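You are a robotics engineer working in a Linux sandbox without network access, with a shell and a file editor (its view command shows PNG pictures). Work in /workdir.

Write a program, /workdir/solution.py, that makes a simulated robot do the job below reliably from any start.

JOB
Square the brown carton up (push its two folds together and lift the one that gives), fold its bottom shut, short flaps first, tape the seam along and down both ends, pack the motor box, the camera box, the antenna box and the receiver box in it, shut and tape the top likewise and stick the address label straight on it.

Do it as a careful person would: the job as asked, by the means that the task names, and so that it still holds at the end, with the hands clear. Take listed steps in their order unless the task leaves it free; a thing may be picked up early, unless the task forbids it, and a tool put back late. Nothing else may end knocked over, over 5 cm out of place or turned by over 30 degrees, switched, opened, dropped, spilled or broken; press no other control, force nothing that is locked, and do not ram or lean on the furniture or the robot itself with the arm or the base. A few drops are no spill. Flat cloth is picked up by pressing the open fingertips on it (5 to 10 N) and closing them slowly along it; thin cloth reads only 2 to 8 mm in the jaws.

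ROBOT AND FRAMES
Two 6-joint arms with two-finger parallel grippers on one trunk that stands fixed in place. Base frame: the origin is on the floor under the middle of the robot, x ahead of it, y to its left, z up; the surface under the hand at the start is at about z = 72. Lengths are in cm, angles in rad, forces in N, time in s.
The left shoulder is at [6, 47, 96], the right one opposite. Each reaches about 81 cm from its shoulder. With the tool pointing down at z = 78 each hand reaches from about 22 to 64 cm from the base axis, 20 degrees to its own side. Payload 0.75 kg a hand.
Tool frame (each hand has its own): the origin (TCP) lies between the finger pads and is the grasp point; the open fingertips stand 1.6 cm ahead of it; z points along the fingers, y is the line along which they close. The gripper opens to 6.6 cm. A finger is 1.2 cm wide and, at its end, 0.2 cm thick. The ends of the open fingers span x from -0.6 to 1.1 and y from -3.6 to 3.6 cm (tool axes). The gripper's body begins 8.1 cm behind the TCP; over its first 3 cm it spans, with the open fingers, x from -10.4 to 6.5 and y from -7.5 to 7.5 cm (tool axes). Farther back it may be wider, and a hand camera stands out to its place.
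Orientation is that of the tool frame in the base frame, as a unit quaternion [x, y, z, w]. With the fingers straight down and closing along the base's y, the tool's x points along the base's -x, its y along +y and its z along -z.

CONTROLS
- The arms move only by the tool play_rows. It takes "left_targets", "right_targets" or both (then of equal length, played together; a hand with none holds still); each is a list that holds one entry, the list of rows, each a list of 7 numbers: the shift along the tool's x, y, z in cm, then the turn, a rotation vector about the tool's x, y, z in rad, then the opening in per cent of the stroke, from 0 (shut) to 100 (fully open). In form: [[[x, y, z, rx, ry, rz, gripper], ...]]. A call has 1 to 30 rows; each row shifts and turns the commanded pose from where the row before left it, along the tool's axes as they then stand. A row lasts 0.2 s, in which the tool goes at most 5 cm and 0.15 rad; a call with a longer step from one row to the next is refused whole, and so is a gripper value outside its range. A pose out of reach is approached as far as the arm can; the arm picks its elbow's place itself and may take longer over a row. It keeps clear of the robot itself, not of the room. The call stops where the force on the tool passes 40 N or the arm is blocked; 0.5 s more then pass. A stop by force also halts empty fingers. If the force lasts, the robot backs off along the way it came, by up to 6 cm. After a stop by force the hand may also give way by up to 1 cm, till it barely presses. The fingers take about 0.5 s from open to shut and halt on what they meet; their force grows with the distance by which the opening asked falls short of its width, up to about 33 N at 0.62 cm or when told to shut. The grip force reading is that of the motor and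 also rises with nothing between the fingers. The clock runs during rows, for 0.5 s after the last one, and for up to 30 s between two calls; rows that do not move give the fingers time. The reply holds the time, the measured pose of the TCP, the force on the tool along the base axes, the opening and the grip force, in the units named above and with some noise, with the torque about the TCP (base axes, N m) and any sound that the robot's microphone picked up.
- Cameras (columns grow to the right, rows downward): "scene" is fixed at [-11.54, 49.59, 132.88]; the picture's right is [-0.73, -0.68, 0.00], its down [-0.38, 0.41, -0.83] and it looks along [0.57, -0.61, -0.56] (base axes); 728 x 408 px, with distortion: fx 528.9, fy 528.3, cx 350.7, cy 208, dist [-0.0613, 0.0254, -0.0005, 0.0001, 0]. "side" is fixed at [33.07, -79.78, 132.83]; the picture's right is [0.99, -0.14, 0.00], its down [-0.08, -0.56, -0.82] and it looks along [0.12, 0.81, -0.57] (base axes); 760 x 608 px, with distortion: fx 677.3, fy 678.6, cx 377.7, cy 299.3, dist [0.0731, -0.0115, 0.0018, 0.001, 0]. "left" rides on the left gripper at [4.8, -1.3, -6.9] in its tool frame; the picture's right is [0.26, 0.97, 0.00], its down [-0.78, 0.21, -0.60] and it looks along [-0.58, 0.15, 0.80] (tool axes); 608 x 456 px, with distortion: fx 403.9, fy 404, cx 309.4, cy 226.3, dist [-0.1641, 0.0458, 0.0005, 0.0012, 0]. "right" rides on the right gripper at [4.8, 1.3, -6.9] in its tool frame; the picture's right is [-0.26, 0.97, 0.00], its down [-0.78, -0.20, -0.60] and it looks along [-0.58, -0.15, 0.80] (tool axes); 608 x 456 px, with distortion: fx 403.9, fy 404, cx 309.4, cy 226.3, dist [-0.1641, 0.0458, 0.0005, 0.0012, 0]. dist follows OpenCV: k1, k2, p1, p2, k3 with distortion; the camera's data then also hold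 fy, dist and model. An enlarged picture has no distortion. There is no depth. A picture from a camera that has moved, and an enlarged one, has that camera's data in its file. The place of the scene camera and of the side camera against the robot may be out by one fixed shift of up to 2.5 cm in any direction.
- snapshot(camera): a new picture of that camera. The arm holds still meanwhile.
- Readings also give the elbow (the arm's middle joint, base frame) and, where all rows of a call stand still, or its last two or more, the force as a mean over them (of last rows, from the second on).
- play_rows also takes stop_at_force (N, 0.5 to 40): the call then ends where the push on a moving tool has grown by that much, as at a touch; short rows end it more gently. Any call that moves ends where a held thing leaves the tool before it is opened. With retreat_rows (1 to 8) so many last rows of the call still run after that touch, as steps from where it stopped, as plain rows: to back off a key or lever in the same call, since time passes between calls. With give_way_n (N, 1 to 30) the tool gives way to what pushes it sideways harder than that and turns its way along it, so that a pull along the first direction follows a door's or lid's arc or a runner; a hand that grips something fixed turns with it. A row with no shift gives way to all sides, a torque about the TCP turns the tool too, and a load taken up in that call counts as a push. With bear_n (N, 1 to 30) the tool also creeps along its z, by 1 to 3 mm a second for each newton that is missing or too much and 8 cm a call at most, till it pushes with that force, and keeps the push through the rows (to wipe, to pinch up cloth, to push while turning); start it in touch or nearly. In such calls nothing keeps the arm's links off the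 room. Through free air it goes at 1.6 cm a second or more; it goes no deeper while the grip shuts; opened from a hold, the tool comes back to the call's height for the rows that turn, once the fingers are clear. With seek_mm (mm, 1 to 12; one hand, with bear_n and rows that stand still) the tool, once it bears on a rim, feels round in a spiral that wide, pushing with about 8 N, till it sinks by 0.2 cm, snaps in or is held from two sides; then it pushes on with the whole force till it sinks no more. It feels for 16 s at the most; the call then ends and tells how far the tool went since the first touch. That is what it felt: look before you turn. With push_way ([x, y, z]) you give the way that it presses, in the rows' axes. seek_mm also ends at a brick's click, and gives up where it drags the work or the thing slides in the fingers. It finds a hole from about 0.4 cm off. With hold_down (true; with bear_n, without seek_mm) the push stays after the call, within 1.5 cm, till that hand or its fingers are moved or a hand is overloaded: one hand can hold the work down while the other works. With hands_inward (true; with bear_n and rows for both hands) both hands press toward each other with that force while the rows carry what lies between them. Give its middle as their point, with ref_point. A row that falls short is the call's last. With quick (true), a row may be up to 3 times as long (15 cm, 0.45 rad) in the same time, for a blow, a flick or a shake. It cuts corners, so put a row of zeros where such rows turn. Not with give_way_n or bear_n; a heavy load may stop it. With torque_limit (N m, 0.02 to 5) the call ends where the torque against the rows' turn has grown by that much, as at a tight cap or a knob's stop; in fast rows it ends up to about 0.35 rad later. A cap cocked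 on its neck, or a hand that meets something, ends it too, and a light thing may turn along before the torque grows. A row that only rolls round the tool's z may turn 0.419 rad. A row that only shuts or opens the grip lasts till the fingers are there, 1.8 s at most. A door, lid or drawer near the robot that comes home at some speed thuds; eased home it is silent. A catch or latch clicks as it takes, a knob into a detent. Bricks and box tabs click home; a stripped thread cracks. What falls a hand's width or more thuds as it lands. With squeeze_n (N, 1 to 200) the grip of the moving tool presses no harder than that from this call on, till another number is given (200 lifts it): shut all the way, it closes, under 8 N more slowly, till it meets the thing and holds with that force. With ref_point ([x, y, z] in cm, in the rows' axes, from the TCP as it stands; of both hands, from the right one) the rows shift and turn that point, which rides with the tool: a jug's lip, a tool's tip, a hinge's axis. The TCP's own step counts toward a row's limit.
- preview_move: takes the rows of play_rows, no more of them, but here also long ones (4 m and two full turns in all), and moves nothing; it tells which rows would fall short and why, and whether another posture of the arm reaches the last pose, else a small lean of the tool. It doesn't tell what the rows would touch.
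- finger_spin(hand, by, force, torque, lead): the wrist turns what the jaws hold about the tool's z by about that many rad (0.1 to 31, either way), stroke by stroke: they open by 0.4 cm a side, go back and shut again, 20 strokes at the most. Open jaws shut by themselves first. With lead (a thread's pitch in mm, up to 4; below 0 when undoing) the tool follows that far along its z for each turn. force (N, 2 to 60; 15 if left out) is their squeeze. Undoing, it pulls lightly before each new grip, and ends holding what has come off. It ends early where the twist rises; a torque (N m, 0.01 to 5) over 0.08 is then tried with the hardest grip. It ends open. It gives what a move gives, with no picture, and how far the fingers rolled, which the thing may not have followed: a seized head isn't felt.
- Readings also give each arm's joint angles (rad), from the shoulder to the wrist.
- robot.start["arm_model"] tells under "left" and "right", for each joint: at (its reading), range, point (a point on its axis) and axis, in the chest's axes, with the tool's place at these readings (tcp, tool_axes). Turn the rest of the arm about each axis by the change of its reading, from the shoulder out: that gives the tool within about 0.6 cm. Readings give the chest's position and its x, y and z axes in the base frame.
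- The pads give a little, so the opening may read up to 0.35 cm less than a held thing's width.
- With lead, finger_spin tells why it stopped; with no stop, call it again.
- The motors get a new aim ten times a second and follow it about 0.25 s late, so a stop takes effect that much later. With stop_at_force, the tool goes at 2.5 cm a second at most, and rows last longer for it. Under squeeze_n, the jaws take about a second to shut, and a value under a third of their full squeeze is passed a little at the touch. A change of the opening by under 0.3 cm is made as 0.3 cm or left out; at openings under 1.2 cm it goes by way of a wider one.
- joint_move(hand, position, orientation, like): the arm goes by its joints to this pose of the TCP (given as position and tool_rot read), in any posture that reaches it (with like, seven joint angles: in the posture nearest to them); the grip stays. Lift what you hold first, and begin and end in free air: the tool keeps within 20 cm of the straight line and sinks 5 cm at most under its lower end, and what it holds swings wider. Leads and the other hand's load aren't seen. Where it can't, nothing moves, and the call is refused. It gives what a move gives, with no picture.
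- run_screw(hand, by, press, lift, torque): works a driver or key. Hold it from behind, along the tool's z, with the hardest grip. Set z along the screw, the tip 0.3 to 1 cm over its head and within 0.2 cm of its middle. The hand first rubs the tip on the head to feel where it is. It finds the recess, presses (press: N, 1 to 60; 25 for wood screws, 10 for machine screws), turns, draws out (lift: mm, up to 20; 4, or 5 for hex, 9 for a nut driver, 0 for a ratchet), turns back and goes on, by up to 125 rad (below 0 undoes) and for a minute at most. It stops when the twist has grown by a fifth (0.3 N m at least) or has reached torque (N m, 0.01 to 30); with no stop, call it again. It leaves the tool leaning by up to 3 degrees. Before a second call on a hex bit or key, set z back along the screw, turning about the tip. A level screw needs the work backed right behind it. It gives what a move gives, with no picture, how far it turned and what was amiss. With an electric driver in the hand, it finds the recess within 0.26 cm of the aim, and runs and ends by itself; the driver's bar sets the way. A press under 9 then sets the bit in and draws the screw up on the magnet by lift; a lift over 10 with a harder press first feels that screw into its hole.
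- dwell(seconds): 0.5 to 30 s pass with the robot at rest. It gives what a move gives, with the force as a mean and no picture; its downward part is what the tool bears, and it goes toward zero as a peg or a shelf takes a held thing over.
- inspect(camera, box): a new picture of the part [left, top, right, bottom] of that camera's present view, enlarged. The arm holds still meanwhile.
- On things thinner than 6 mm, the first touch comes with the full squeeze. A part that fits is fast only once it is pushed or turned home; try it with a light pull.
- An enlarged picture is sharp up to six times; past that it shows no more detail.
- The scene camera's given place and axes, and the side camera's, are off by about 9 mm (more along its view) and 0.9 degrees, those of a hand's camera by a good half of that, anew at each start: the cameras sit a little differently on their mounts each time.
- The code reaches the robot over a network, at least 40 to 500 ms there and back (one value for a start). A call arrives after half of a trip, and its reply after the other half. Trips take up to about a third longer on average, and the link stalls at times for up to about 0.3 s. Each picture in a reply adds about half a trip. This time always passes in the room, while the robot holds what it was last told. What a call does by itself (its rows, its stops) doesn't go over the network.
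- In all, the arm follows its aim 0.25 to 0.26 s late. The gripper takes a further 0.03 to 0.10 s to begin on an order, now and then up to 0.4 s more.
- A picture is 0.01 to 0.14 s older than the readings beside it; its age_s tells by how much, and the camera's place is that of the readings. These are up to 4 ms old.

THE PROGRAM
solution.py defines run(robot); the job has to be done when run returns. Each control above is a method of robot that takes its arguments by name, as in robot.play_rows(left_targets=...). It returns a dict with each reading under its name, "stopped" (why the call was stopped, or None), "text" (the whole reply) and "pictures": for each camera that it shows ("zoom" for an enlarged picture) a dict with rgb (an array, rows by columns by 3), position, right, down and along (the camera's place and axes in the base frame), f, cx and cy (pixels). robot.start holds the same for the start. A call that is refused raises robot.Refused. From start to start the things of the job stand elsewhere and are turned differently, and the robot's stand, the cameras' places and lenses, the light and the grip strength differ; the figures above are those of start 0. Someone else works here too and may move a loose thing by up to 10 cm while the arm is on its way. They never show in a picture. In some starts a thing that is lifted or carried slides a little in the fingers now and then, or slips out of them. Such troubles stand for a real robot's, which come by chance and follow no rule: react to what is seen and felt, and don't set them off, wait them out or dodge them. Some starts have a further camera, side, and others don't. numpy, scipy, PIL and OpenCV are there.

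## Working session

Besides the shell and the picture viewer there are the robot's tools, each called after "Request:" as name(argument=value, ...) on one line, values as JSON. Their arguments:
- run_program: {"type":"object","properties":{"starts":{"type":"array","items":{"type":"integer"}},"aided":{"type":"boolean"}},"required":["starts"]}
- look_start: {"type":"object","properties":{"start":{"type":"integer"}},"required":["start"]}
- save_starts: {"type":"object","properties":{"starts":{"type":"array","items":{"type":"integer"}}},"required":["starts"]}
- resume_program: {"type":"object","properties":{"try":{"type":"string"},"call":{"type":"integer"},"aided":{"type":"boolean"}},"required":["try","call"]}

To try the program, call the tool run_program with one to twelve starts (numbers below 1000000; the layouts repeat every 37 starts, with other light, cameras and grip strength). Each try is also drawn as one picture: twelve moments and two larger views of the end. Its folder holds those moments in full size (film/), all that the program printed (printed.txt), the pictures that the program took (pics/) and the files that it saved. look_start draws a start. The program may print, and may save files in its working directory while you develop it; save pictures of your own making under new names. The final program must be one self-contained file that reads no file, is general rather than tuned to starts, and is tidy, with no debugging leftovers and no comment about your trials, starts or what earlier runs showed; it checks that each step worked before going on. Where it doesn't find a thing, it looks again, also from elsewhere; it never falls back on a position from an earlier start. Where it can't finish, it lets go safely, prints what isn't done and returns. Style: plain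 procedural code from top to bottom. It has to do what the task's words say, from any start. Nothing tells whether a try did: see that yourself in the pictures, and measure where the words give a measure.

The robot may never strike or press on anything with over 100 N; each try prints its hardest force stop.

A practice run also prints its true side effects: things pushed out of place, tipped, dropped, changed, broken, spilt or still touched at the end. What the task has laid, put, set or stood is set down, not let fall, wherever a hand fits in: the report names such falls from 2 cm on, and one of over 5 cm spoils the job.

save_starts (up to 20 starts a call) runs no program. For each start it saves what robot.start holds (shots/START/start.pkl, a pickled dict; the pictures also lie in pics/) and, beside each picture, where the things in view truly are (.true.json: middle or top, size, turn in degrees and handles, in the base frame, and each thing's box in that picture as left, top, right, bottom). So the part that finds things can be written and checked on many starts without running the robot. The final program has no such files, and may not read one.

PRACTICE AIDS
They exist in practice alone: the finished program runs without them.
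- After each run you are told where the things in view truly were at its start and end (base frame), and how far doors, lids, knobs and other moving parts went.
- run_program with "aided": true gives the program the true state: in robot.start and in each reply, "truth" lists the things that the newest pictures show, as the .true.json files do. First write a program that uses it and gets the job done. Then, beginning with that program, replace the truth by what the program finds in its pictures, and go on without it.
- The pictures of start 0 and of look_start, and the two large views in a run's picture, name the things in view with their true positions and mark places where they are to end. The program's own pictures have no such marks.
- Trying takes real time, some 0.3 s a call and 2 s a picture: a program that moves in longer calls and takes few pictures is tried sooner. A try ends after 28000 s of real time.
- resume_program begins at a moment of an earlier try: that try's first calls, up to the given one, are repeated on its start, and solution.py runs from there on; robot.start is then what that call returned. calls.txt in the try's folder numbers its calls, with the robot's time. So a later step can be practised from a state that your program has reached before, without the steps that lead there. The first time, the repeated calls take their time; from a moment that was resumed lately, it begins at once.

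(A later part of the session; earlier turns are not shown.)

```bash
cd /workdir; cat > /tmp/s.py <<'E'
import pickle, json, glob
import numpy as np
for s in range(37):
    d=pickle.load(open(f'shots/{s}/start.pkl','rb'))
    T={}
    for f in glob.glob(f'shots/{s}/pics/*.true.json'):
        for t in json.load(open(f))['things']:
            T[t['name']]=t
    print(s, list(d['pictures']), d['left_position'], d['right_position'], d['chest position'], d['pictures']['scene']['position'], d['pictures']['scene']['rgb'].shape)
    for n,t in T.items():
        if 'size' in t: print('    ',n,t.get('centre',t.get('top')),t['size'],t['yaw'])
    print('    ', [n for n,t in T.items() if 'size' not in t])
E
python3 /tmp/s.py | head -230
```

```text
0 ['scene', 'right', 'left', 'side'] [38.29, 16.44, 97.7] [32.37, -14.18, 105.67] [-0.02, 0.02, 96.01] [-11.54  49.59 132.88] (408, 728, 3)
     brown carton [44.3, -10.8, 72.2] [22.0, 10.1, 0.4] -108.0
     motor box [37.4, 23.9, 74.0] [5.2, 5.2, 4.0] 157.0
     brown carton inside [40.1, -9.4, 79.8] [20.8, 13.8] -108.0
     camera box [31.3, 6.9, 73.8] [5.6, 4.4, 3.6] 117.0
     antenna box [46.6, 22.0, 73.4] [9.2, 3.8, 2.8] -79.0
     receiver box [41.0, 9.2, 73.2] [6.6, 4.4, 2.4] 88.0
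     address label [56.1, 13.2, 79.5] [6.0, 9.0, 0.0] -66.0
     label feeder [59.6, 14.8, 75.7] [12.0, 11.8, 7.5] -66.0
     ['brown carton left bottom flap', 'brown carton back bottom flap', 'brown carton front bottom flap', 'brown carton back wall', 'brown carton right bottom flap', 'brown carton left wall', 'brown carton right wall', 'brown carton back top flap']
1 ['scene', 'right', 'left', 'side'] [38.52, 23.07, 102.04] [33.82, -9.75, 98.93] [-0.0, -0.02, 96.0] [ 22.87 -70.08 135.64] (408, 728, 3)
     brown carton [46.5, -6.5, 72.2] [22.0, 10.1, 0.4] -90.0
     motor box [34.1, 19.4, 74.0] [5.2, 5.2, 4.0] 47.0
     brown carton inside [42.0, -6.5, 79.8] [20.8, 13.8] -90.0
     camera box [34.8, 11.1, 73.8] [5.6, 4.4, 3.6] 24.0
     antenna box [46.1, 22.4, 73.4] [9.2, 3.8, 2.8] 35.0
     receiver box [49.9, 8.8, 73.2] [6.6, 4.4, 2.4] -102.0
     address label [56.8, 22.0, 79.5] [6.0, 9.0, 0.0] -90.0
     ['brown carton front bottom flap', 'brown carton left bottom flap', 'brown carton back bottom flap', 'brown carton left wall', 'brown carton right bottom flap', 'brown carton back wall', 'brown carton right wall', 'brown carton left top flap', 'brown carton front top flap']
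2 ['scene', 'right', 'left', 'side'] [38.45, 16.16, 96.17] [39.74, -12.49, 96.45] [-0.01, -0.02, 96.01] [  8.97 -97.12 163.46] (408, 728, 3)
     brown carton [41.5, -11.5, 72.2] [22.0, 10.1, 0.4] -90.0
     motor box [30.5, 19.5, 74.0] [5.2, 5.2, 4.0] -86.0
     brown carton inside [37.0, -11.5, 79.8] [20.8, 13.8] -90.0
     camera box [28.0, 12.7, 73.8] [5.6, 4.4, 3.6] 6.0
     antenna box [42.2, 23.3, 73.4] [9.2, 3.8, 2.8] 20.0
     receiver box [47.1, 4.9, 73.2] [6.6, 4.4, 2.4] 104.0
     address label [51.8, 17.0, 79.5] [6.0, 9.0, 0.0] -90.0
     label feeder [55.6, 17.0, 75.7] [12.0, 11.8, 7.5] -90.0
     ['brown carton left wall', 'brown carton left bottom flap', 'brown carton front bottom flap', 'brown carton left top flap', 'brown carton front top flap', 'brown carton back wall', 'brown carton back bottom flap', 'brown carton back top flap']
3 ['scene', 'right', 'left', 'side'] [39.36, 13.67, 97.15] [31.65, -15.69, 103.37] [-0.0, 0.01, 95.99] [  6.53  31.65 152.03] (408, 728, 3)
     brown carton [35.5, -13.5, 72.2] [22.0, 10.1, 0.4] -95.0
     motor box [30.8, 10.7, 74.0] [5.2, 5.2, 4.0] 15.0
     brown carton inside [31.1, -13.1, 79.8] [20.8, 13.8] -95.0
     camera box [51.9, 1.7, 73.8] [5.6, 4.4, 3.6] -99.0
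     antenna box [41.3, 14.1, 73.4] [9.2, 3.8, 2.8] 163.0
     receiver box [42.1, 3.7, 73.2] [6.6, 4.4, 2.4] 32.0
     address label [53.4, 19.4, 79.5] [6.0, 9.0, 0.0] -91.0
     label feeder [57.2, 19.3, 75.7] [12.0, 11.8, 7.5] -91.0
     ['brown carton left wall', 'brown carton left bottom flap', 'brown carton front bottom flap', 'brown carton back wall', 'brown carton back bottom flap', 'brown carton left top flap', 'brown carton front top flap', 'brown carton back top flap']
4 ['scene', 'right', 'left', 'side'] [36.81, 19.7, 99.86] [31.82, -15.29, 104.6] [0.01, -0.01, 96.01] [ 29.43 -53.38 151.32] (408, 728, 3)
     brown carton [46.4, -12.7, 72.2] [22.0, 10.1, 0.4] -101.0
     motor box [39.7, 24.0, 74.0] [5.2, 5.2, 4.0] 100.0
     brown carton inside [42.0, -11.8, 79.8] [20.8, 13.8] -101.0
     camera box [63.7, 9.4, 73.8] [5.6, 4.4, 3.6] 94.0
     antenna box [54.6, 8.3, 73.4] [9.2, 3.8, 2.8] -168.0
     receiver box [42.2, 11.5, 73.2] [6.6, 4.4, 2.4] 96.0
     address label [59.5, 24.2, 79.5] [6.0, 9.0, 0.0] -91.0
     label feeder [63.3, 24.1, 75.7] [12.0, 11.8, 7.5] -91.0
     ['brown carton front bottom flap', 'brown carton back bottom flap', 'brown carton left bottom flap', 'brown carton right bottom flap', 'brown carton back wall', 'brown carton left wall', 'brown carton right wall', 'brown carton left top flap']
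5 ['scene', 'right', 'left', 'side'] [32.28, 14.21, 99.5] [40.31, -22.77, 96.23] [-0.0, -0.01, 96.0] [ -8.21  29.61 153.08] (408, 728, 3)
     motor box [30.5, 15.8, 74.0] [5.2, 5.2, 4.0] 39.0
     brown carton inside [45.1, -13.2, 79.8] [20.8, 13.8] -109.0
     camera box [29.2, -1.0, 73.8] [5.6, 4.4, 3.6] 134.0
     antenna box [36.1, 7.7, 73.4] [9.2, 3.8, 2.8] 168.0
     receiver box [49.4, 8.2, 73.2] [6.6, 4.4, 2.4] -25.0
     address label [60.1, 8.6, 79.5] [6.0, 9.0, 0.0] -108.0
     carton leaflet [76.5, -29.9, 85.3] [42.0, 19.3, 26.5] -91.0
     ['brown carton back bottom flap', 'brown carton back wall', 'brown carton right bottom flap', 'brown carton front bottom flap', 'brown carton left bottom flap', 'brown carton back top flap', 'brown carton left wall', 'brown carton front top flap', 'brown carton left top flap']
6 ['scene', 'right', 'left', 'side'] [39.15, 23.8, 98.78] [33.02, -12.29, 99.15] [-0.01, -0.0, 96.01] [ 20.66 -69.49 131.55] (408, 728, 3)
     brown carton [40.4, -7.2, 72.2] [22.0, 10.1, 0.4] -54.0
     motor box [33.6, 22.9, 74.0] [5.2, 5.2, 4.0] -8.0
     brown carton inside [36.8, -9.8, 79.8] [20.8, 13.8] -54.0
     camera box [36.2, 12.9, 73.8] [5.6, 4.4, 3.6] 126.0
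     antenna box [47.3, 23.4, 73.4] [9.2, 3.8, 2.8] -162.0
     receiver box [51.4, 13.0, 73.2] [6.6, 4.4, 2.4] -38.0
     address label [61.7, 19.1, 79.5] [6.0, 9.0, 0.0] -112.0
     ['brown carton left bottom flap', 'brown carton front bottom flap', 'brown carton left wall', 'brown carton back bottom flap', 'brown carton back wall', 'brown carton left top flap', 'brown carton front top flap', 'brown carton right bottom flap', 'brown carton right wall']
7 ['scene', 'right', 'left', 'side'] [34.11, 8.83, 104.11] [40.68, -23.32, 97.46] [-0.0, -0.0, 95.99] [ 20.46  54.11 130.06] (408, 728, 3)
     brown carton [40.9, -16.5, 72.2] [22.0, 10.1, 0.4] -96.0
     motor box [34.8, 14.1, 74.0] [5.2, 5.2, 4.0] -10.0
     brown carton inside [36.4, -16.0, 79.8] [20.8, 13.8] -96.0
     camera box [32.8, 5.3, 73.8] [5.6, 4.4, 3.6] -105.0
     antenna box [41.9, 11.6, 73.4] [9.2, 3.8, 2.8] -84.0
     receiver box [43.7, 1.3, 73.2] [6.6, 4.4, 2.4] 127.0
     address label [53.3, 11.5, 79.5] [6.0, 9.0, 0.0] -90.0
     ['brown carton back wall', 'brown carton left wall', 'brown carton back top flap', 'brown carton back bottom flap', 'brown carton front top flap', 'brown carton front bottom flap', 'brown carton right wall', 'brown carton left top flap', 'brown carton left bottom flap']
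8 ['scene', 'right', 'left', 'side'] [34.18, 8.85, 103.06] [36.15, -20.85, 102.65] [0.01, -0.01, 96.0] [  23.64 -103.67  167.5 ] (408, 728, 3)
     brown carton [47.7, -22.1, 72.2] [22.0, 10.1, 0.4] -74.0
     motor box [38.9, 16.5, 74.0] [5.2, 5.2, 4.0] -135.0
     brown carton inside [43.4, -23.3, 79.8] [20.8, 13.8] -74.0
     camera box [31.6, 5.7, 73.8] [5.6, 4.4, 3.6] 177.0
     antenna box [41.6, 6.0, 73.4] [9.2, 3.8, 2.8] 28.0
     receiver box [39.6, -3.4, 73.2] [6.6, 4.4, 2.4] 149.0
     address label [61.7, 8.8, 79.5] [6.0, 9.0, 0.0] -66.0
     ['brown carton left bottom flap', 'brown carton front bottom flap', 'brown carton left wall', 'brown carton back bottom flap', 'brown carton left top flap', 'brown carton front top flap', 'brown carton back wall', 'brown carton right bottom flap', 'brown carton right wall']
9 ['scene', 'right', 'left', 'side'] [39.48, 13.06, 95.59] [38.99, -14.7, 96.33] [-0.0, -0.01, 96.01] [ 26.26 -85.75 174.3 ] (408, 728, 3)
     brown carton [34.1, -11.4, 72.2] [22.0, 10.1, 0.4] -73.0
     motor box [30.7, 24.1, 74.0] [5.2, 5.2, 4.0] 43.0
     brown carton inside [29.8, -12.7, 79.8] [20.8, 13.8] -73.0
     camera box [50.5, 6.1, 73.8] [5.6, 4.4, 3.6] -89.0
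     antenna box [29.5, 13.4, 73.4] [9.2, 3.8, 2.8] -95.0
     receiver box [37.3, 12.8, 73.2] [6.6, 4.4, 2.4] -108.0
     address label [56.6, 19.2, 79.5] [6.0, 9.0, 0.0] -91.0
     ['brown carton front top flap', 'brown carton left wall', 'brown carton left top flap', 'brown carton back wall', 'brown carton back top flap', 'brown carton front bottom flap', 'brown carton right wall', 'brown carton left bottom flap', 'brown carton right top flap']
10 ['scene', 'right', 'left', 'side'] [33.21, 11.92, 104.76] [32.15, -14.6, 104.75] [-0.0, -0.02, 96.02] [ 29.12 -74.52 139.49] (408, 728, 3)
     brown carton [41.5, -11.5, 72.2] [22.0, 10.1, 0.4] -90.0
     motor box [38.3, 17.5, 74.0] [5.2, 5.2, 4.0] -150.0
     brown carton inside [37.0, -11.5, 79.8] [20.8, 13.8] -90.0
     camera box [29.3, 5.0, 73.8] [5.6, 4.4, 3.6] 141.0
     antenna box [51.8, 4.8, 73.4] [9.2, 3.8, 2.8] -86.0
     receiver box [39.1, 6.4, 73.2] [6.6, 4.4, 2.4] 167.0
     address label [51.8, 17.0, 79.5] [6.0, 9.0, 0.0] -90.0
     label feeder [55.6, 17.0, 75.7] [12.0, 11.8, 7.5] -90.0
     ['brown carton left bottom flap', 'brown carton front bottom flap', 'brown carton back bottom flap', 'brown carton left wall', 'brown carton back wall', 'brown carton right bottom flap', 'brown carton right wall', 'brown carton left top flap']
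11 ['scene', 'right', 'left', 'side'] [33.45, 11.14, 104.85] [36.63, -25.68, 97.83] [-0.01, 0.02, 95.99] [ 35.45 -81.39 134.78] (408, 728, 3)
     brown carton [40.4, -14.9, 72.2] [22.0, 10.1, 0.4] -78.0
     motor box [29.4, 2.7, 74.0] [5.2, 5.2, 4.0] 117.0
     brown carton inside [36.0, -15.8, 79.8] [20.8, 13.8] -78.0
     camera box [43.8, 14.9, 73.8] [5.6, 4.4, 3.6] -172.0
     antenna box [42.1, 7.1, 73.4] [9.2, 3.8, 2.8] 12.0
     receiver box [40.8, 0.7, 73.2] [6.6, 4.4, 2.4] 2.0
     address label [55.0, 7.9, 79.5] [6.0, 9.0, 0.0] -91.0
     ['brown carton back bottom flap', 'brown carton back wall', 'brown carton right bottom flap', 'brown carton front bottom flap', 'brown carton right wall', 'brown carton left bottom flap', 'brown carton left wall', 'brown carton back top flap', 'brown carton right top flap']
12 ['scene', 'right', 'left', 'side'] [33.18, 11.96, 104.21] [37.67, -17.77, 100.03] [0.0, 0.02, 96.0] [-18.18  47.98 130.74] (408, 728, 3)
     brown carton [35.9, -13.2, 72.2] [22.0, 10.1, 0.4] -72.0
     motor box [34.5, 12.3, 74.0] [5.2, 5.2, 4.0] 95.0
     brown carton inside [31.6, -14.6, 79.8] [20.8, 13.8] -72.0
     camera box [26.0, 11.1, 73.8] [5.6, 4.4, 3.6] -5.0
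     antenna box [25.3, 20.1, 73.4] [9.2, 3.8, 2.8] 32.0
     receiver box [52.6, 0.0, 73.2] [6.6, 4.4, 2.4] -90.0
     address label [50.2, 18.4, 79.5] [6.0, 9.0, 0.0] -88.0
     ['brown carton left wall', 'brown carton back wall', 'brown carton front top flap', 'brown carton left top flap', 'brown carton front bottom flap', 'brown carton left bottom flap', 'brown carton back top flap', 'brown carton back bottom flap', 'brown carton right top flap']
13 ['scene', 'right', 'left', 'side'] [36.99, 19.43, 98.86] [32.43, -13.78, 99.22] [0.0, -0.02, 96.0] [  0.39  37.96 152.42] (408, 728, 3)
     brown carton [38.0, -11.2, 72.2] [22.0, 10.1, 0.4] -99.0
     motor box [28.7, 18.3, 74.0] [5.2, 5.2, 4.0] 4.0
     brown carton inside [33.6, -10.5, 79.8] [20.8, 13.8] -99.0
     camera box [30.1, 6.7, 73.8] [5.6, 4.4, 3.6] -94.0
     antenna box [41.7, 20.6, 73.4] [9.2, 3.8, 2.8] 79.0
     receiver box [38.6, 7.9, 73.2] [6.6, 4.4, 2.4] 145.0
     address label [49.5, 16.0, 79.5] [6.0, 9.0, 0.0] -81.0
     label feeder [53.3, 16.6, 75.7] [12.0, 11.8, 7.5] -81.0
     ['brown carton left bottom flap', 'brown carton front bottom flap', 'brown carton left wall', 'brown carton back bottom flap', 'brown carton back wall', 'brown carton left top flap', 'brown carton front top flap', 'brown carton right bottom flap']
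14 ['scene', 'right', 'left', 'side'] [39.93, 11.65, 95.46] [36.49, -20.19, 101.64] [-0.01, 0.01, 96.0] [ 20.64  57.38 127.08] (408, 728, 3)
     brown carton [36.4, -13.9, 72.2] [22.0, 10.1, 0.4] -98.0
     motor box [29.5, 13.0, 74.0] [5.2, 5.2, 4.0] 132.0
     brown carton inside [32.0, -13.3, 79.8] [20.8, 13.8] -98.0
     camera box [42.1, 15.5, 73.8] [5.6, 4.4, 3.6] 46.0
     antenna box [37.9, 3.9, 73.4] [9.2, 3.8, 2.8] -167.0
     receiver box [53.8, -0.4, 73.2] [6.6, 4.4, 2.4] -163.0
     address label [53.2, 16.1, 79.5] [6.0, 9.0, 0.0] -100.0
     label feeder [57.0, 15.4, 75.7] [12.0, 11.8, 7.5] -100.0
     ['brown carton back wall', 'brown carton left wall', 'brown carton back top flap', 'brown carton front top flap', 'brown carton left top flap', 'brown carton back bottom flap', 'brown carton front bottom flap', 'brown carton right wall']
15 ['scene', 'right', 'left', 'side'] [38.86, 26.39, 104.57] [34.26, -8.14, 98.84] [-0.0, 0.01, 95.98] [ 26.48  60.03 151.68] (408, 728, 3)
     brown carton [35.8, 0.8, 72.2] [22.0, 10.1, 0.4] -95.0
     motor box [36.9, 27.8, 74.0] [5.2, 5.2, 4.0] 86.0
     brown carton inside [31.4, 1.2, 79.8] [20.8, 13.8] -95.0
     camera box [30.9, 19.1, 73.8] [5.6, 4.4, 3.6] 2.0
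     antenna box [40.5, 18.8, 73.4] [9.2, 3.8, 2.8] -23.0
     receiver box [58.2, 4.4, 73.2] [6.6, 4.4, 2.4] 113.0
     address label [54.5, 17.0, 79.5] [6.0, 9.0, 0.0] -81.0
     ['brown carton back wall', 'brown carton back bottom flap', 'brown carton right wall', 'brown carton back top flap', 'brown carton left wall', 'brown carton right bottom flap', 'brown carton front bottom flap', 'brown carton left bottom flap', 'brown carton right top flap']
16 ['scene', 'right', 'left', 'side'] [40.76, 8.15, 95.87] [39.71, -29.43, 96.94] [-0.01, -0.01, 96.01] [-19.18  59.65 205.18] (408, 728, 3)
     brown carton [43.8, -24.2, 72.2] [22.0, 10.1, 0.4] -79.0
     motor box [37.4, 1.5, 74.0] [5.2, 5.2, 4.0] -75.0
     brown carton inside [39.4, -25.1, 79.8] [20.8, 13.8] -79.0
     camera box [53.7, 7.8, 73.8] [5.6, 4.4, 3.6] -105.0
     antenna box [61.2, -8.7, 73.4] [9.2, 3.8, 2.8] -129.0
     receiver box [48.0, -2.7, 73.2] [6.6, 4.4, 2.4] 61.0
     address label [61.9, 6.7, 79.5] [6.0, 9.0, 0.0] -86.0
     ['brown carton front bottom flap', 'brown carton left bottom flap', 'brown carton left wall', 'brown carton back bottom flap', 'brown carton back wall', 'brown carton right bottom flap', 'brown carton right wall', 'brown carton front top flap', 'brown carton left top flap']
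17 ['scene', 'right', 'left', 'side'] [35.05, 22.68, 103.85] [34.87, -5.01, 99.69] [0.0, -0.01, 96.02] [ 26.6  -65.58 134.6 ] (408, 728, 3)
     brown carton [44.7, -2.6, 72.2] [22.0, 10.1, 0.4] -77.0
     motor box [37.7, 31.3, 74.0] [5.2, 5.2, 4.0] 96.0
     brown carton inside [40.4, -3.7, 79.8] [20.8, 13.8] -77.0
     camera box [30.7, 10.1, 73.8] [5.6, 4.4, 3.6] -159.0
     antenna box [55.8, 16.3, 73.4] [9.2, 3.8, 2.8] -26.0
     receiver box [45.8, 15.8, 73.2] [6.6, 4.4, 2.4] 67.0
     address label [52.3, 27.6, 79.5] [6.0, 9.0, 0.0] -89.0
     ['brown carton left bottom flap', 'brown carton front bottom flap', 'brown carton left wall', 'brown carton back bottom flap', 'brown carton back wall', 'brown carton left top flap', 'brown carton right bottom flap', 'brown carton front top flap', 'brown carton right wall']
18 ['scene', 'right', 'left', 'side'] [36.65, 34.42, 95.93] [35.09, -3.6, 100.74] [-0.01, -0.01, 95.99] [ -90.17 -122.29  200.67] (408, 728, 3)
     brown carton [41.5, -1.5, 72.2] [22.0, 10.1, 0.4] -90.0
     motor box [36.5, 33.3, 74.0] [5.2, 5.2, 4.0] 87.0
     brown carton inside [37.0, -1.5, 79.8] [20.8, 13.8] -90.0
     camera box [29.5, 20.0, 73.8] [5.6, 4.4, 3.6] -96.0
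     antenna box [44.6, 27.9, 73.4] [9.2, 3.8, 2.8] 112.0
     receiver box [38.5, 18.8, 73.2] [6.6, 4.4, 2.4] -4.0
     address label [51.8, 27.0, 79.5] [6.0, 9.0, 0.0] -90.0
     label feeder [55.6, 27.0, 75.7] [12.0, 11.8, 7.5] -90.0
     ['brown carton left bottom flap', 'brown carton front bottom flap', 'brown carton left wall', 'brown carton back bottom flap', 'brown carton back wall', 'brown carton left top flap', 'brown carton front top flap', 'brown carton back top flap']
19 ['scene', 'right', 'left', 'side'] [34.38, 7.81, 100.73] [32.16, -14.51, 104.15] [0.01, -0.0, 96.0] [  2.9  -70.76 137.66] (408, 728, 3)
     brown carton [49.7, -15.6, 72.2] [22.0, 10.1, 0.4] -98.0
     motor box [41.1, 1.4, 74.0] [5.2, 5.2, 4.0] 162.0
     brown carton inside [45.2, -15.0, 79.8] [20.8, 13.8] -98.0
     camera box [31.3, 4.0, 73.8] [5.6, 4.4, 3.6] -149.0
     antenna box [45.6, 15.3, 73.4] [9.2, 3.8, 2.8] -83.0
     receiver box [34.9, 16.5, 73.2] [6.6, 4.4, 2.4] -80.0
     address label [57.3, 12.2, 79.5] [6.0, 9.0, 0.0] -107.0
     label feeder [60.9, 11.1, 75.7] [12.0, 11.8, 7.5] -107.0
     ['brown carton left bottom flap', 'brown carton front bottom flap', 'brown carton back bottom flap', 'brown carton left wall', 'brown carton right bottom flap', 'brown carton back wall', 'brown carton right wall', 'brown carton left top flap']
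20 ['scene', 'right', 'left', 'side'] [33.37, 11.35, 104.12] [36.21, -20.69, 98.42] [0.0, 0.02, 95.98] [ 37.26 -79.53 138.97] (408, 728, 3)
     brown carton [42.7, -15.9, 72.2] [22.0, 10.1, 0.4] -105.0
     motor box [29.1, 15.0, 74.0] [5.2, 5.2, 4.0] -132.0
     brown carton inside [38.4, -14.7, 79.8] [20.8, 13.8] -105.0
     camera box [30.4, 3.2, 73.8] [5.6, 4.4, 3.6] 88.0
     antenna box [41.4, 20.1, 73.4] [9.2, 3.8, 2.8] -87.0
     receiver box [39.9, 7.2, 73.2] [6.6, 4.4, 2.4] 107.0
     address label [49.0, 17.4, 79.5] [6.0, 9.0, 0.0] -79.0
     ['brown carton back bottom flap', 'brown carton front bottom flap', 'brown carton back wall', 'brown carton left bottom flap', 'brown carton left wall', 'brown carton right bottom flap', 'brown carton right wall', 'brown carton back top flap', 'brown carton front top flap']
21 ['scene', 'right', 'left', 'side'] [35.08, 2.78, 98.26] [44.96, -29.49, 99.2] [0.03, 0.0, 96.01] [ 29.39  50.74 130.37] (408, 728, 3)
     brown carton [38.9, -20.4, 72.2] [22.0, 10.1, 0.4] -91.0
     motor box [49.1, 8.8, 74.0] [5.2, 5.2, 4.0] -63.0
     brown carton inside [34.5, -20.3, 79.8] [20.8, 13.8] -91.0
     camera box [33.3, 1.4, 73.8] [5.6, 4.4, 3.6] -22.0
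     antenna box [49.3, -2.2, 73.4] [9.2, 3.8, 2.8] 86.0
     receiver box [41.0, -2.5, 73.2] [6.6, 4.4, 2.4] -82.0
     address label [57.7, 4.6, 79.5] [6.0, 9.0, 0.0] -74.0
     ['brown carton back top flap', 'brown carton back wall', 'brown carton right top flap', 'brown carton front top flap', 'brown carton right wall', 'brown carton left top flap', 'brown carton left wall', 'brown carton back bottom flap', 'brown carton right bottom flap']
22 ['scene', 'right', 'left', 'side'] [44.68, 37.45, 100.42] [35.03, -3.47, 99.07] [-0.0, 0.01, 95.99] [-12.4  -65.2  182.51] (408, 728, 3)
     motor box [31.7, 30.4, 74.0] [5.2, 5.2, 4.0] 25.0
     brown carton inside [29.1, 1.9, 79.8] [20.8, 13.8] -82.0
     camera box [30.0, 22.2, 73.8] [5.6, 4.4, 3.6] 176.0
     antenna box [43.9, 28.1, 73.4] [9.2, 3.8, 2.8] -63.0
     receiver box [40.5, 18.7, 73.2] [6.6, 4.4, 2.4] 0.0
     address label [59.2, 20.0, 79.5] [6.0, 9.0, 0.0] -70.0
     ['brown carton back wall', 'brown carton left wall', 'brown carton back top flap', 'brown carton front top flap', 'brown carton left top flap', 'brown carton back bottom flap', 'brown carton front bottom flap', 'brown carton right wall', 'brown carton left bottom flap', 'brown carton right top flap']
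23 ['scene', 'right', 'left', 'side'] [32.94, 12.8, 105.04] [40.12, -11.04, 95.59] [-0.01, -0.0, 95.99] [ 24.18  58.25 146.09] (408, 728, 3)
     brown carton [40.9, -8.5, 72.2] [22.0, 10.1, 0.4] -88.0
     motor box [29.8, 15.4, 74.0] [5.2, 5.2, 4.0] 173.0
     brown carton inside [36.4, -8.7, 79.8] [20.8, 13.8] -88.0
     camera box [21.9, 5.2, 73.8] [5.6, 4.4, 3.6] 88.0
     antenna box [29.1, 25.0, 73.4] [9.2, 3.8, 2.8] -85.0
     receiver box [45.6, 7.9, 73.2] [6.6, 4.4, 2.4] 157.0
     address label [47.6, 21.3, 79.5] [6.0, 9.0, 0.0] -101.0
     ['brown carton left wall', 'brown carton left bottom flap', 'brown carton front bottom flap', 'brown carton left top flap', 'brown carton front top flap', 'brown carton back wall', 'brown carton back bottom flap', 'brown carton back top flap', 'brown carton right wall']
24 ['scene', 'right', 'left', 'side'] [30.66, 17.54, 105.68] [33.63, -10.42, 101.07] [-0.0, 0.01, 96.01] [ 19.32 -65.47 142.35] (408, 728, 3)
     brown carton [45.3, -10.0, 72.2] [22.0, 10.1, 0.4] -114.0
     motor box [32.4, 22.5, 74.0] [5.2, 5.2, 4.0] -51.0
     brown carton inside [41.2, -8.1, 79.8] [20.8, 13.8] -114.0
     camera box [53.2, 9.5, 73.8] [5.6, 4.4, 3.6] 67.0
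     antenna box [40.9, 22.4, 73.4] [9.2, 3.8, 2.8] 74.0
```

View /workdir/shots/0/pics/000_scene.png

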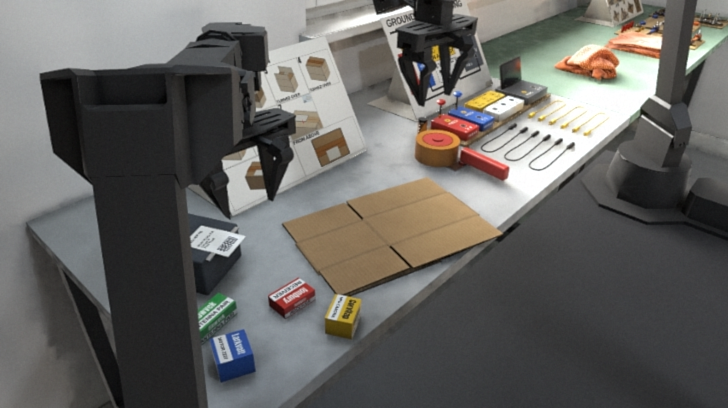

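```bash
cd /workdir; python3 /tmp/s.py | tail -112 | grep -v "flap"; cat shots/*/pics/*.true.json | grep -o '"name": "[^"]*"' | sort | uniq -c; mkdir -p v; cat > /tmp/m.py <<'E'
import cv2, numpy as np
for k,(cam,sz) in enumerate((('scene',(485,272)),('side',(380,304)))):
  for part,rng in enumerate((range(0,20),range(20,37))):
    ims=[]
    for s in rng:
        im=cv2.imread(f'shots/{s}/pics/000_{cam}.png')
        if im is None: im=np.zeros((10,10,3),np.uint8)
        im=cv2.resize(im,sz,interpolation=cv2.INTER_AREA)
        cv2.putText(im,str(s),(5,25),0,0.9,(0,255,255),2)
        ims.append(im)
    while len(ims)<20: ims.append(np.zeros_like(ims[0]))
    n=4 if cam=='scene' else 5
    cv2.imwrite(f'v/m_{cam}{part}.jpg',np.vstack([np.hstack(ims[i:i+n]) for i in range(0,20,n)]))
E
python3 /tmp/m.py
```

```text
     motor box [32.6, 16.4, 74.0] [5.2, 5.2, 4.0] 100.0
     brown carton inside [47.1, -14.6, 79.8] [20.8, 13.8] -131.0
     camera box [34.1, 3.1, 73.8] [5.6, 4.4, 3.6] 0.0
     antenna box [46.6, 7.2, 73.4] [9.2, 3.8, 2.8] -36.0
     receiver box [31.8, -6.1, 73.2] [6.6, 4.4, 2.4] -50.0
     address label [57.1, 7.4, 79.5] [6.0, 9.0, 0.0] -91.0
26 ['scene', 'right', 'left', 'side'] [32.7, 13.27, 101.42] [37.35, -18.42, 96.39] [0.03, 0.02, 95.99] [ 21.78 -73.64 142.84] (408, 728, 3)
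     brown carton [48.0, -17.0, 72.2] [22.0, 10.1, 0.4] -96.0
     motor box [34.0, 14.2, 74.0] [5.2, 5.2, 4.0] 84.0
     brown carton inside [43.6, -16.5, 79.8] [20.8, 13.8] -96.0
     camera box [33.6, 5.9, 73.8] [5.6, 4.4, 3.6] -122.0
     antenna box [41.4, 14.4, 73.4] [9.2, 3.8, 2.8] -93.0
     receiver box [45.7, 5.7, 73.2] [6.6, 4.4, 2.4] 0.0
     address label [52.9, 13.3, 79.5] [6.0, 9.0, 0.0] -89.0
27 ['scene', 'right', 'left', 'side'] [28.43, 4.87, 103.87] [38.35, -26.05, 99.46] [0.01, -0.0, 96.0] [  9.68 -79.29 140.41] (408, 728, 3)
     brown carton [37.9, -20.5, 72.2] [22.0, 10.1, 0.4] -66.0
     motor box [30.3, 16.6, 74.0] [5.2, 5.2, 4.0] 118.0
     brown carton inside [33.8, -22.3, 79.8] [20.8, 13.8] -66.0
     camera box [36.7, 7.0, 73.8] [5.6, 4.4, 3.6] 93.0
     antenna box [34.5, -1.2, 73.4] [9.2, 3.8, 2.8] -14.0
     receiver box [47.8, 0.4, 73.2] [6.6, 4.4, 2.4] -59.0
     address label [46.1, 12.3, 79.5] [6.0, 9.0, 0.0] -80.0
28 ['scene', 'right', 'left', 'side'] [38.51, 15.96, 98.37] [35.58, -21.79, 104.36] [-0.0, -0.0, 95.99] [ 44.47 -67.39 162.37] (408, 728, 3)
     brown carton [47.1, -15.1, 72.2] [22.0, 10.1, 0.4] -105.0
     motor box [31.9, 13.5, 74.0] [5.2, 5.2, 4.0] 77.0
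     brown carton inside [42.8, -13.9, 79.8] [20.8, 13.8] -105.0
     camera box [31.5, 1.0, 73.8] [5.6, 4.4, 3.6] -100.0
     antenna box [44.8, 14.6, 73.4] [9.2, 3.8, 2.8] -59.0
     receiver box [45.7, 2.8, 73.2] [6.6, 4.4, 2.4] 97.0
     address label [58.4, 5.6, 79.5] [6.0, 9.0, 0.0] -96.0
     label feeder [62.2, 5.2, 75.7] [12.0, 11.8, 7.5] -96.0
29 ['scene', 'right', 'left', 'side'] [36.31, 20.55, 98.26] [28.03, -6.62, 104.84] [-0.0, -0.01, 95.99] [ 16.45 -59.6  150.37] (408, 728, 3)
     brown carton [40.0, -5.9, 72.2] [22.0, 10.1, 0.4] -66.0
     motor box [32.7, 23.3, 74.0] [5.2, 5.2, 4.0] -11.0
     brown carton inside [36.0, -7.7, 79.8] [20.8, 13.8] -66.0
     camera box [51.3, 15.0, 73.8] [5.6, 4.4, 3.6] -97.0
     antenna box [43.5, 19.6, 73.4] [9.2, 3.8, 2.8] 68.0
     receiver box [32.7, 12.5, 73.2] [6.6, 4.4, 2.4] -14.0
     address label [63.3, 15.8, 79.5] [6.0, 9.0, 0.0] -75.0
     label feeder [67.0, 16.8, 75.7] [12.0, 11.8, 7.5] -75.0
30 ['scene', 'right', 'left', 'side'] [34.24, 8.32, 100.93] [40.37, -30.71, 103.1] [0.01, -0.0, 96.0] [  9.13 -81.55 141.41] (408, 728, 3)
     brown carton [44.8, -22.3, 72.2] [22.0, 10.1, 0.4] -105.0
     motor box [30.1, 12.2, 74.0] [5.2, 5.2, 4.0] -19.0
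     brown carton inside [40.5, -21.2, 79.8] [20.8, 13.8] -105.0
     camera box [28.5, -8.6, 73.8] [5.6, 4.4, 3.6] -156.0
     antenna box [41.2, 8.0, 73.4] [9.2, 3.8, 2.8] 21.0
     receiver box [38.9, -3.8, 73.2] [6.6, 4.4, 2.4] -128.0
     address label [51.8, 5.3, 79.5] [6.0, 9.0, 0.0] -81.0
     label feeder [55.6, 5.9, 75.7] [12.0, 11.8, 7.5] -81.0
31 ['scene', 'right', 'left', 'side'] [32.04, 14.77, 105.17] [32.7, -13.21, 103.53] [0.0, 0.0, 95.99] [  7.42 -72.7  134.61] (408, 728, 3)
     brown carton [41.9, -12.6, 72.2] [22.0, 10.1, 0.4] -102.0
     motor box [29.5, 21.0, 74.0] [5.2, 5.2, 4.0] -163.0
     brown carton inside [37.5, -11.6, 79.8] [20.8, 13.8] -102.0
     camera box [29.7, 10.4, 73.8] [5.6, 4.4, 3.6] -130.0
     antenna box [60.0, 3.0, 73.4] [9.2, 3.8, 2.8] 52.0
     receiver box [42.7, 7.4, 73.2] [6.6, 4.4, 2.4] 85.0
     address label [53.5, 18.1, 79.5] [6.0, 9.0, 0.0] -91.0
32 ['scene', 'right', 'left', 'side'] [28.25, 5.94, 105.1] [46.85, -37.15, 96.51] [0.01, 0.0, 95.99] [ 19.11  55.26 129.48] (408, 728, 3)
     brown carton [44.8, -23.0, 72.2] [22.0, 10.1, 0.4] -56.0
     motor box [31.5, 18.0, 74.0] [5.2, 5.2, 4.0] -165.0
     brown carton inside [41.1, -25.5, 79.8] [20.8, 13.8] -56.0
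     camera box [46.2, 0.7, 73.8] [5.6, 4.4, 3.6] -65.0
     antenna box [45.5, 16.8, 73.4] [9.2, 3.8, 2.8] -25.0
     receiver box [36.0, -0.9, 73.2] [6.6, 4.4, 2.4] -157.0
     address label [61.3, 9.5, 79.5] [6.0, 9.0, 0.0] -62.0
33 ['scene', 'right', 'left', 'side'] [39.26, 13.9, 97.27] [36.17, -20.83, 105.45] [-0.02, 0.01, 95.99] [ 21.79 -67.9  144.81] (408, 728, 3)
     brown carton [35.4, -11.8, 72.2] [22.0, 10.1, 0.4] -88.0
     motor box [29.4, 17.4, 74.0] [5.2, 5.2, 4.0] 120.0
     brown carton inside [31.0, -11.9, 79.8] [20.8, 13.8] -88.0
     camera box [29.0, 5.1, 73.8] [5.6, 4.4, 3.6] -11.0
     antenna box [41.5, 15.6, 73.4] [9.2, 3.8, 2.8] -77.0
     receiver box [47.5, 4.9, 73.2] [6.6, 4.4, 2.4] -72.0
     address label [56.6, 10.1, 79.5] [6.0, 9.0, 0.0] -90.0
     label feeder [60.4, 10.1, 75.7] [12.0, 11.8, 7.5] -90.0
34 ['scene', 'right', 'left', 'side'] [32.13, 14.6, 104.79] [32.95, -12.57, 102.2] [0.0, 0.0, 96.01] [ 39.62  59.55 140.64] (408, 728, 3)
     brown carton [46.2, -9.7, 72.2] [22.0, 10.1, 0.4] -109.0
     motor box [52.8, 11.9, 74.0] [5.2, 5.2, 4.0] -20.0
     brown carton inside [42.0, -8.3, 79.8] [20.8, 13.8] -109.0
     camera box [34.1, 8.5, 73.8] [5.6, 4.4, 3.6] -12.0
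     antenna box [43.3, 19.1, 73.4] [9.2, 3.8, 2.8] -91.0
     receiver box [33.8, 19.1, 73.2] [6.6, 4.4, 2.4] 169.0
     address label [63.1, 15.8, 79.5] [6.0, 9.0, 0.0] -84.0
35 ['scene', 'right', 'left', 'side'] [43.98, 32.22, 97.01] [28.52, -4.14, 101.66] [0.02, -0.0, 96.0] [ 32.1  -72.08 135.95] (408, 728, 3)
     brown carton [38.4, -4.8, 72.2] [22.0, 10.1, 0.4] -81.0
     motor box [28.6, 32.7, 74.0] [5.2, 5.2, 4.0] 48.0
     brown carton inside [34.0, -5.4, 79.8] [20.8, 13.8] -81.0
     camera box [28.7, 22.8, 73.8] [5.6, 4.4, 3.6] 75.0
     antenna box [38.6, 29.0, 73.4] [9.2, 3.8, 2.8] 65.0
     receiver box [34.1, 13.4, 73.2] [6.6, 4.4, 2.4] 0.0
     address label [50.3, 26.9, 79.5] [6.0, 9.0, 0.0] -76.0
     label feeder [53.9, 27.9, 75.7] [12.0, 11.8, 7.5] -76.0
36 ['scene', 'right', 'left', 'side'] [38.51, 15.99, 95.21] [31.71, -15.48, 104.93] [-0.0, 0.0, 96.0] [ -5.35 -37.81 154.82] (408, 728, 3)
     brown carton [35.0, -15.6, 72.2] [22.0, 10.1, 0.4] -68.0
     motor box [29.2, 15.6, 74.0] [5.2, 5.2, 4.0] 11.0
     brown carton inside [30.8, -17.3, 79.8] [20.8, 13.8] -68.0
     camera box [29.1, 6.1, 73.8] [5.6, 4.4, 3.6] 116.0
     antenna box [42.5, 16.9, 73.4] [9.2, 3.8, 2.8] -114.0
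     receiver box [50.0, 4.0, 73.2] [6.6, 4.4, 2.4] -169.0
     address label [52.5, 18.4, 79.5] [6.0, 9.0, 0.0] -86.0
     label feeder [56.3, 18.7, 75.7] [12.0, 11.8, 7.5] -86.0
    148 "name": "address label"
    148 "name": "antenna box"
    144 "name": "brown carton back bottom flap"
     96 "name": "brown carton back top flap"
    148 "name": "brown carton back wall"
    140 "name": "brown carton front bottom flap"
    104 "name": "brown carton front top flap"
    148 "name": "brown carton inside"
    136 "name": "brown carton left bottom flap"
    116 "name": "brown carton left top flap"
    148 "name": "brown carton left wall"
    100 "name": "brown carton right bottom flap"
     36 "name": "brown carton right top flap"
    108 "name": "brown carton right wall"
    140 "name": "brown carton"
    148 "name": "camera box"
      4 "name": "carton leaflet"
     60 "name": "label feeder"
    148 "name": "motor box"
    148 "name": "receiver box"
```

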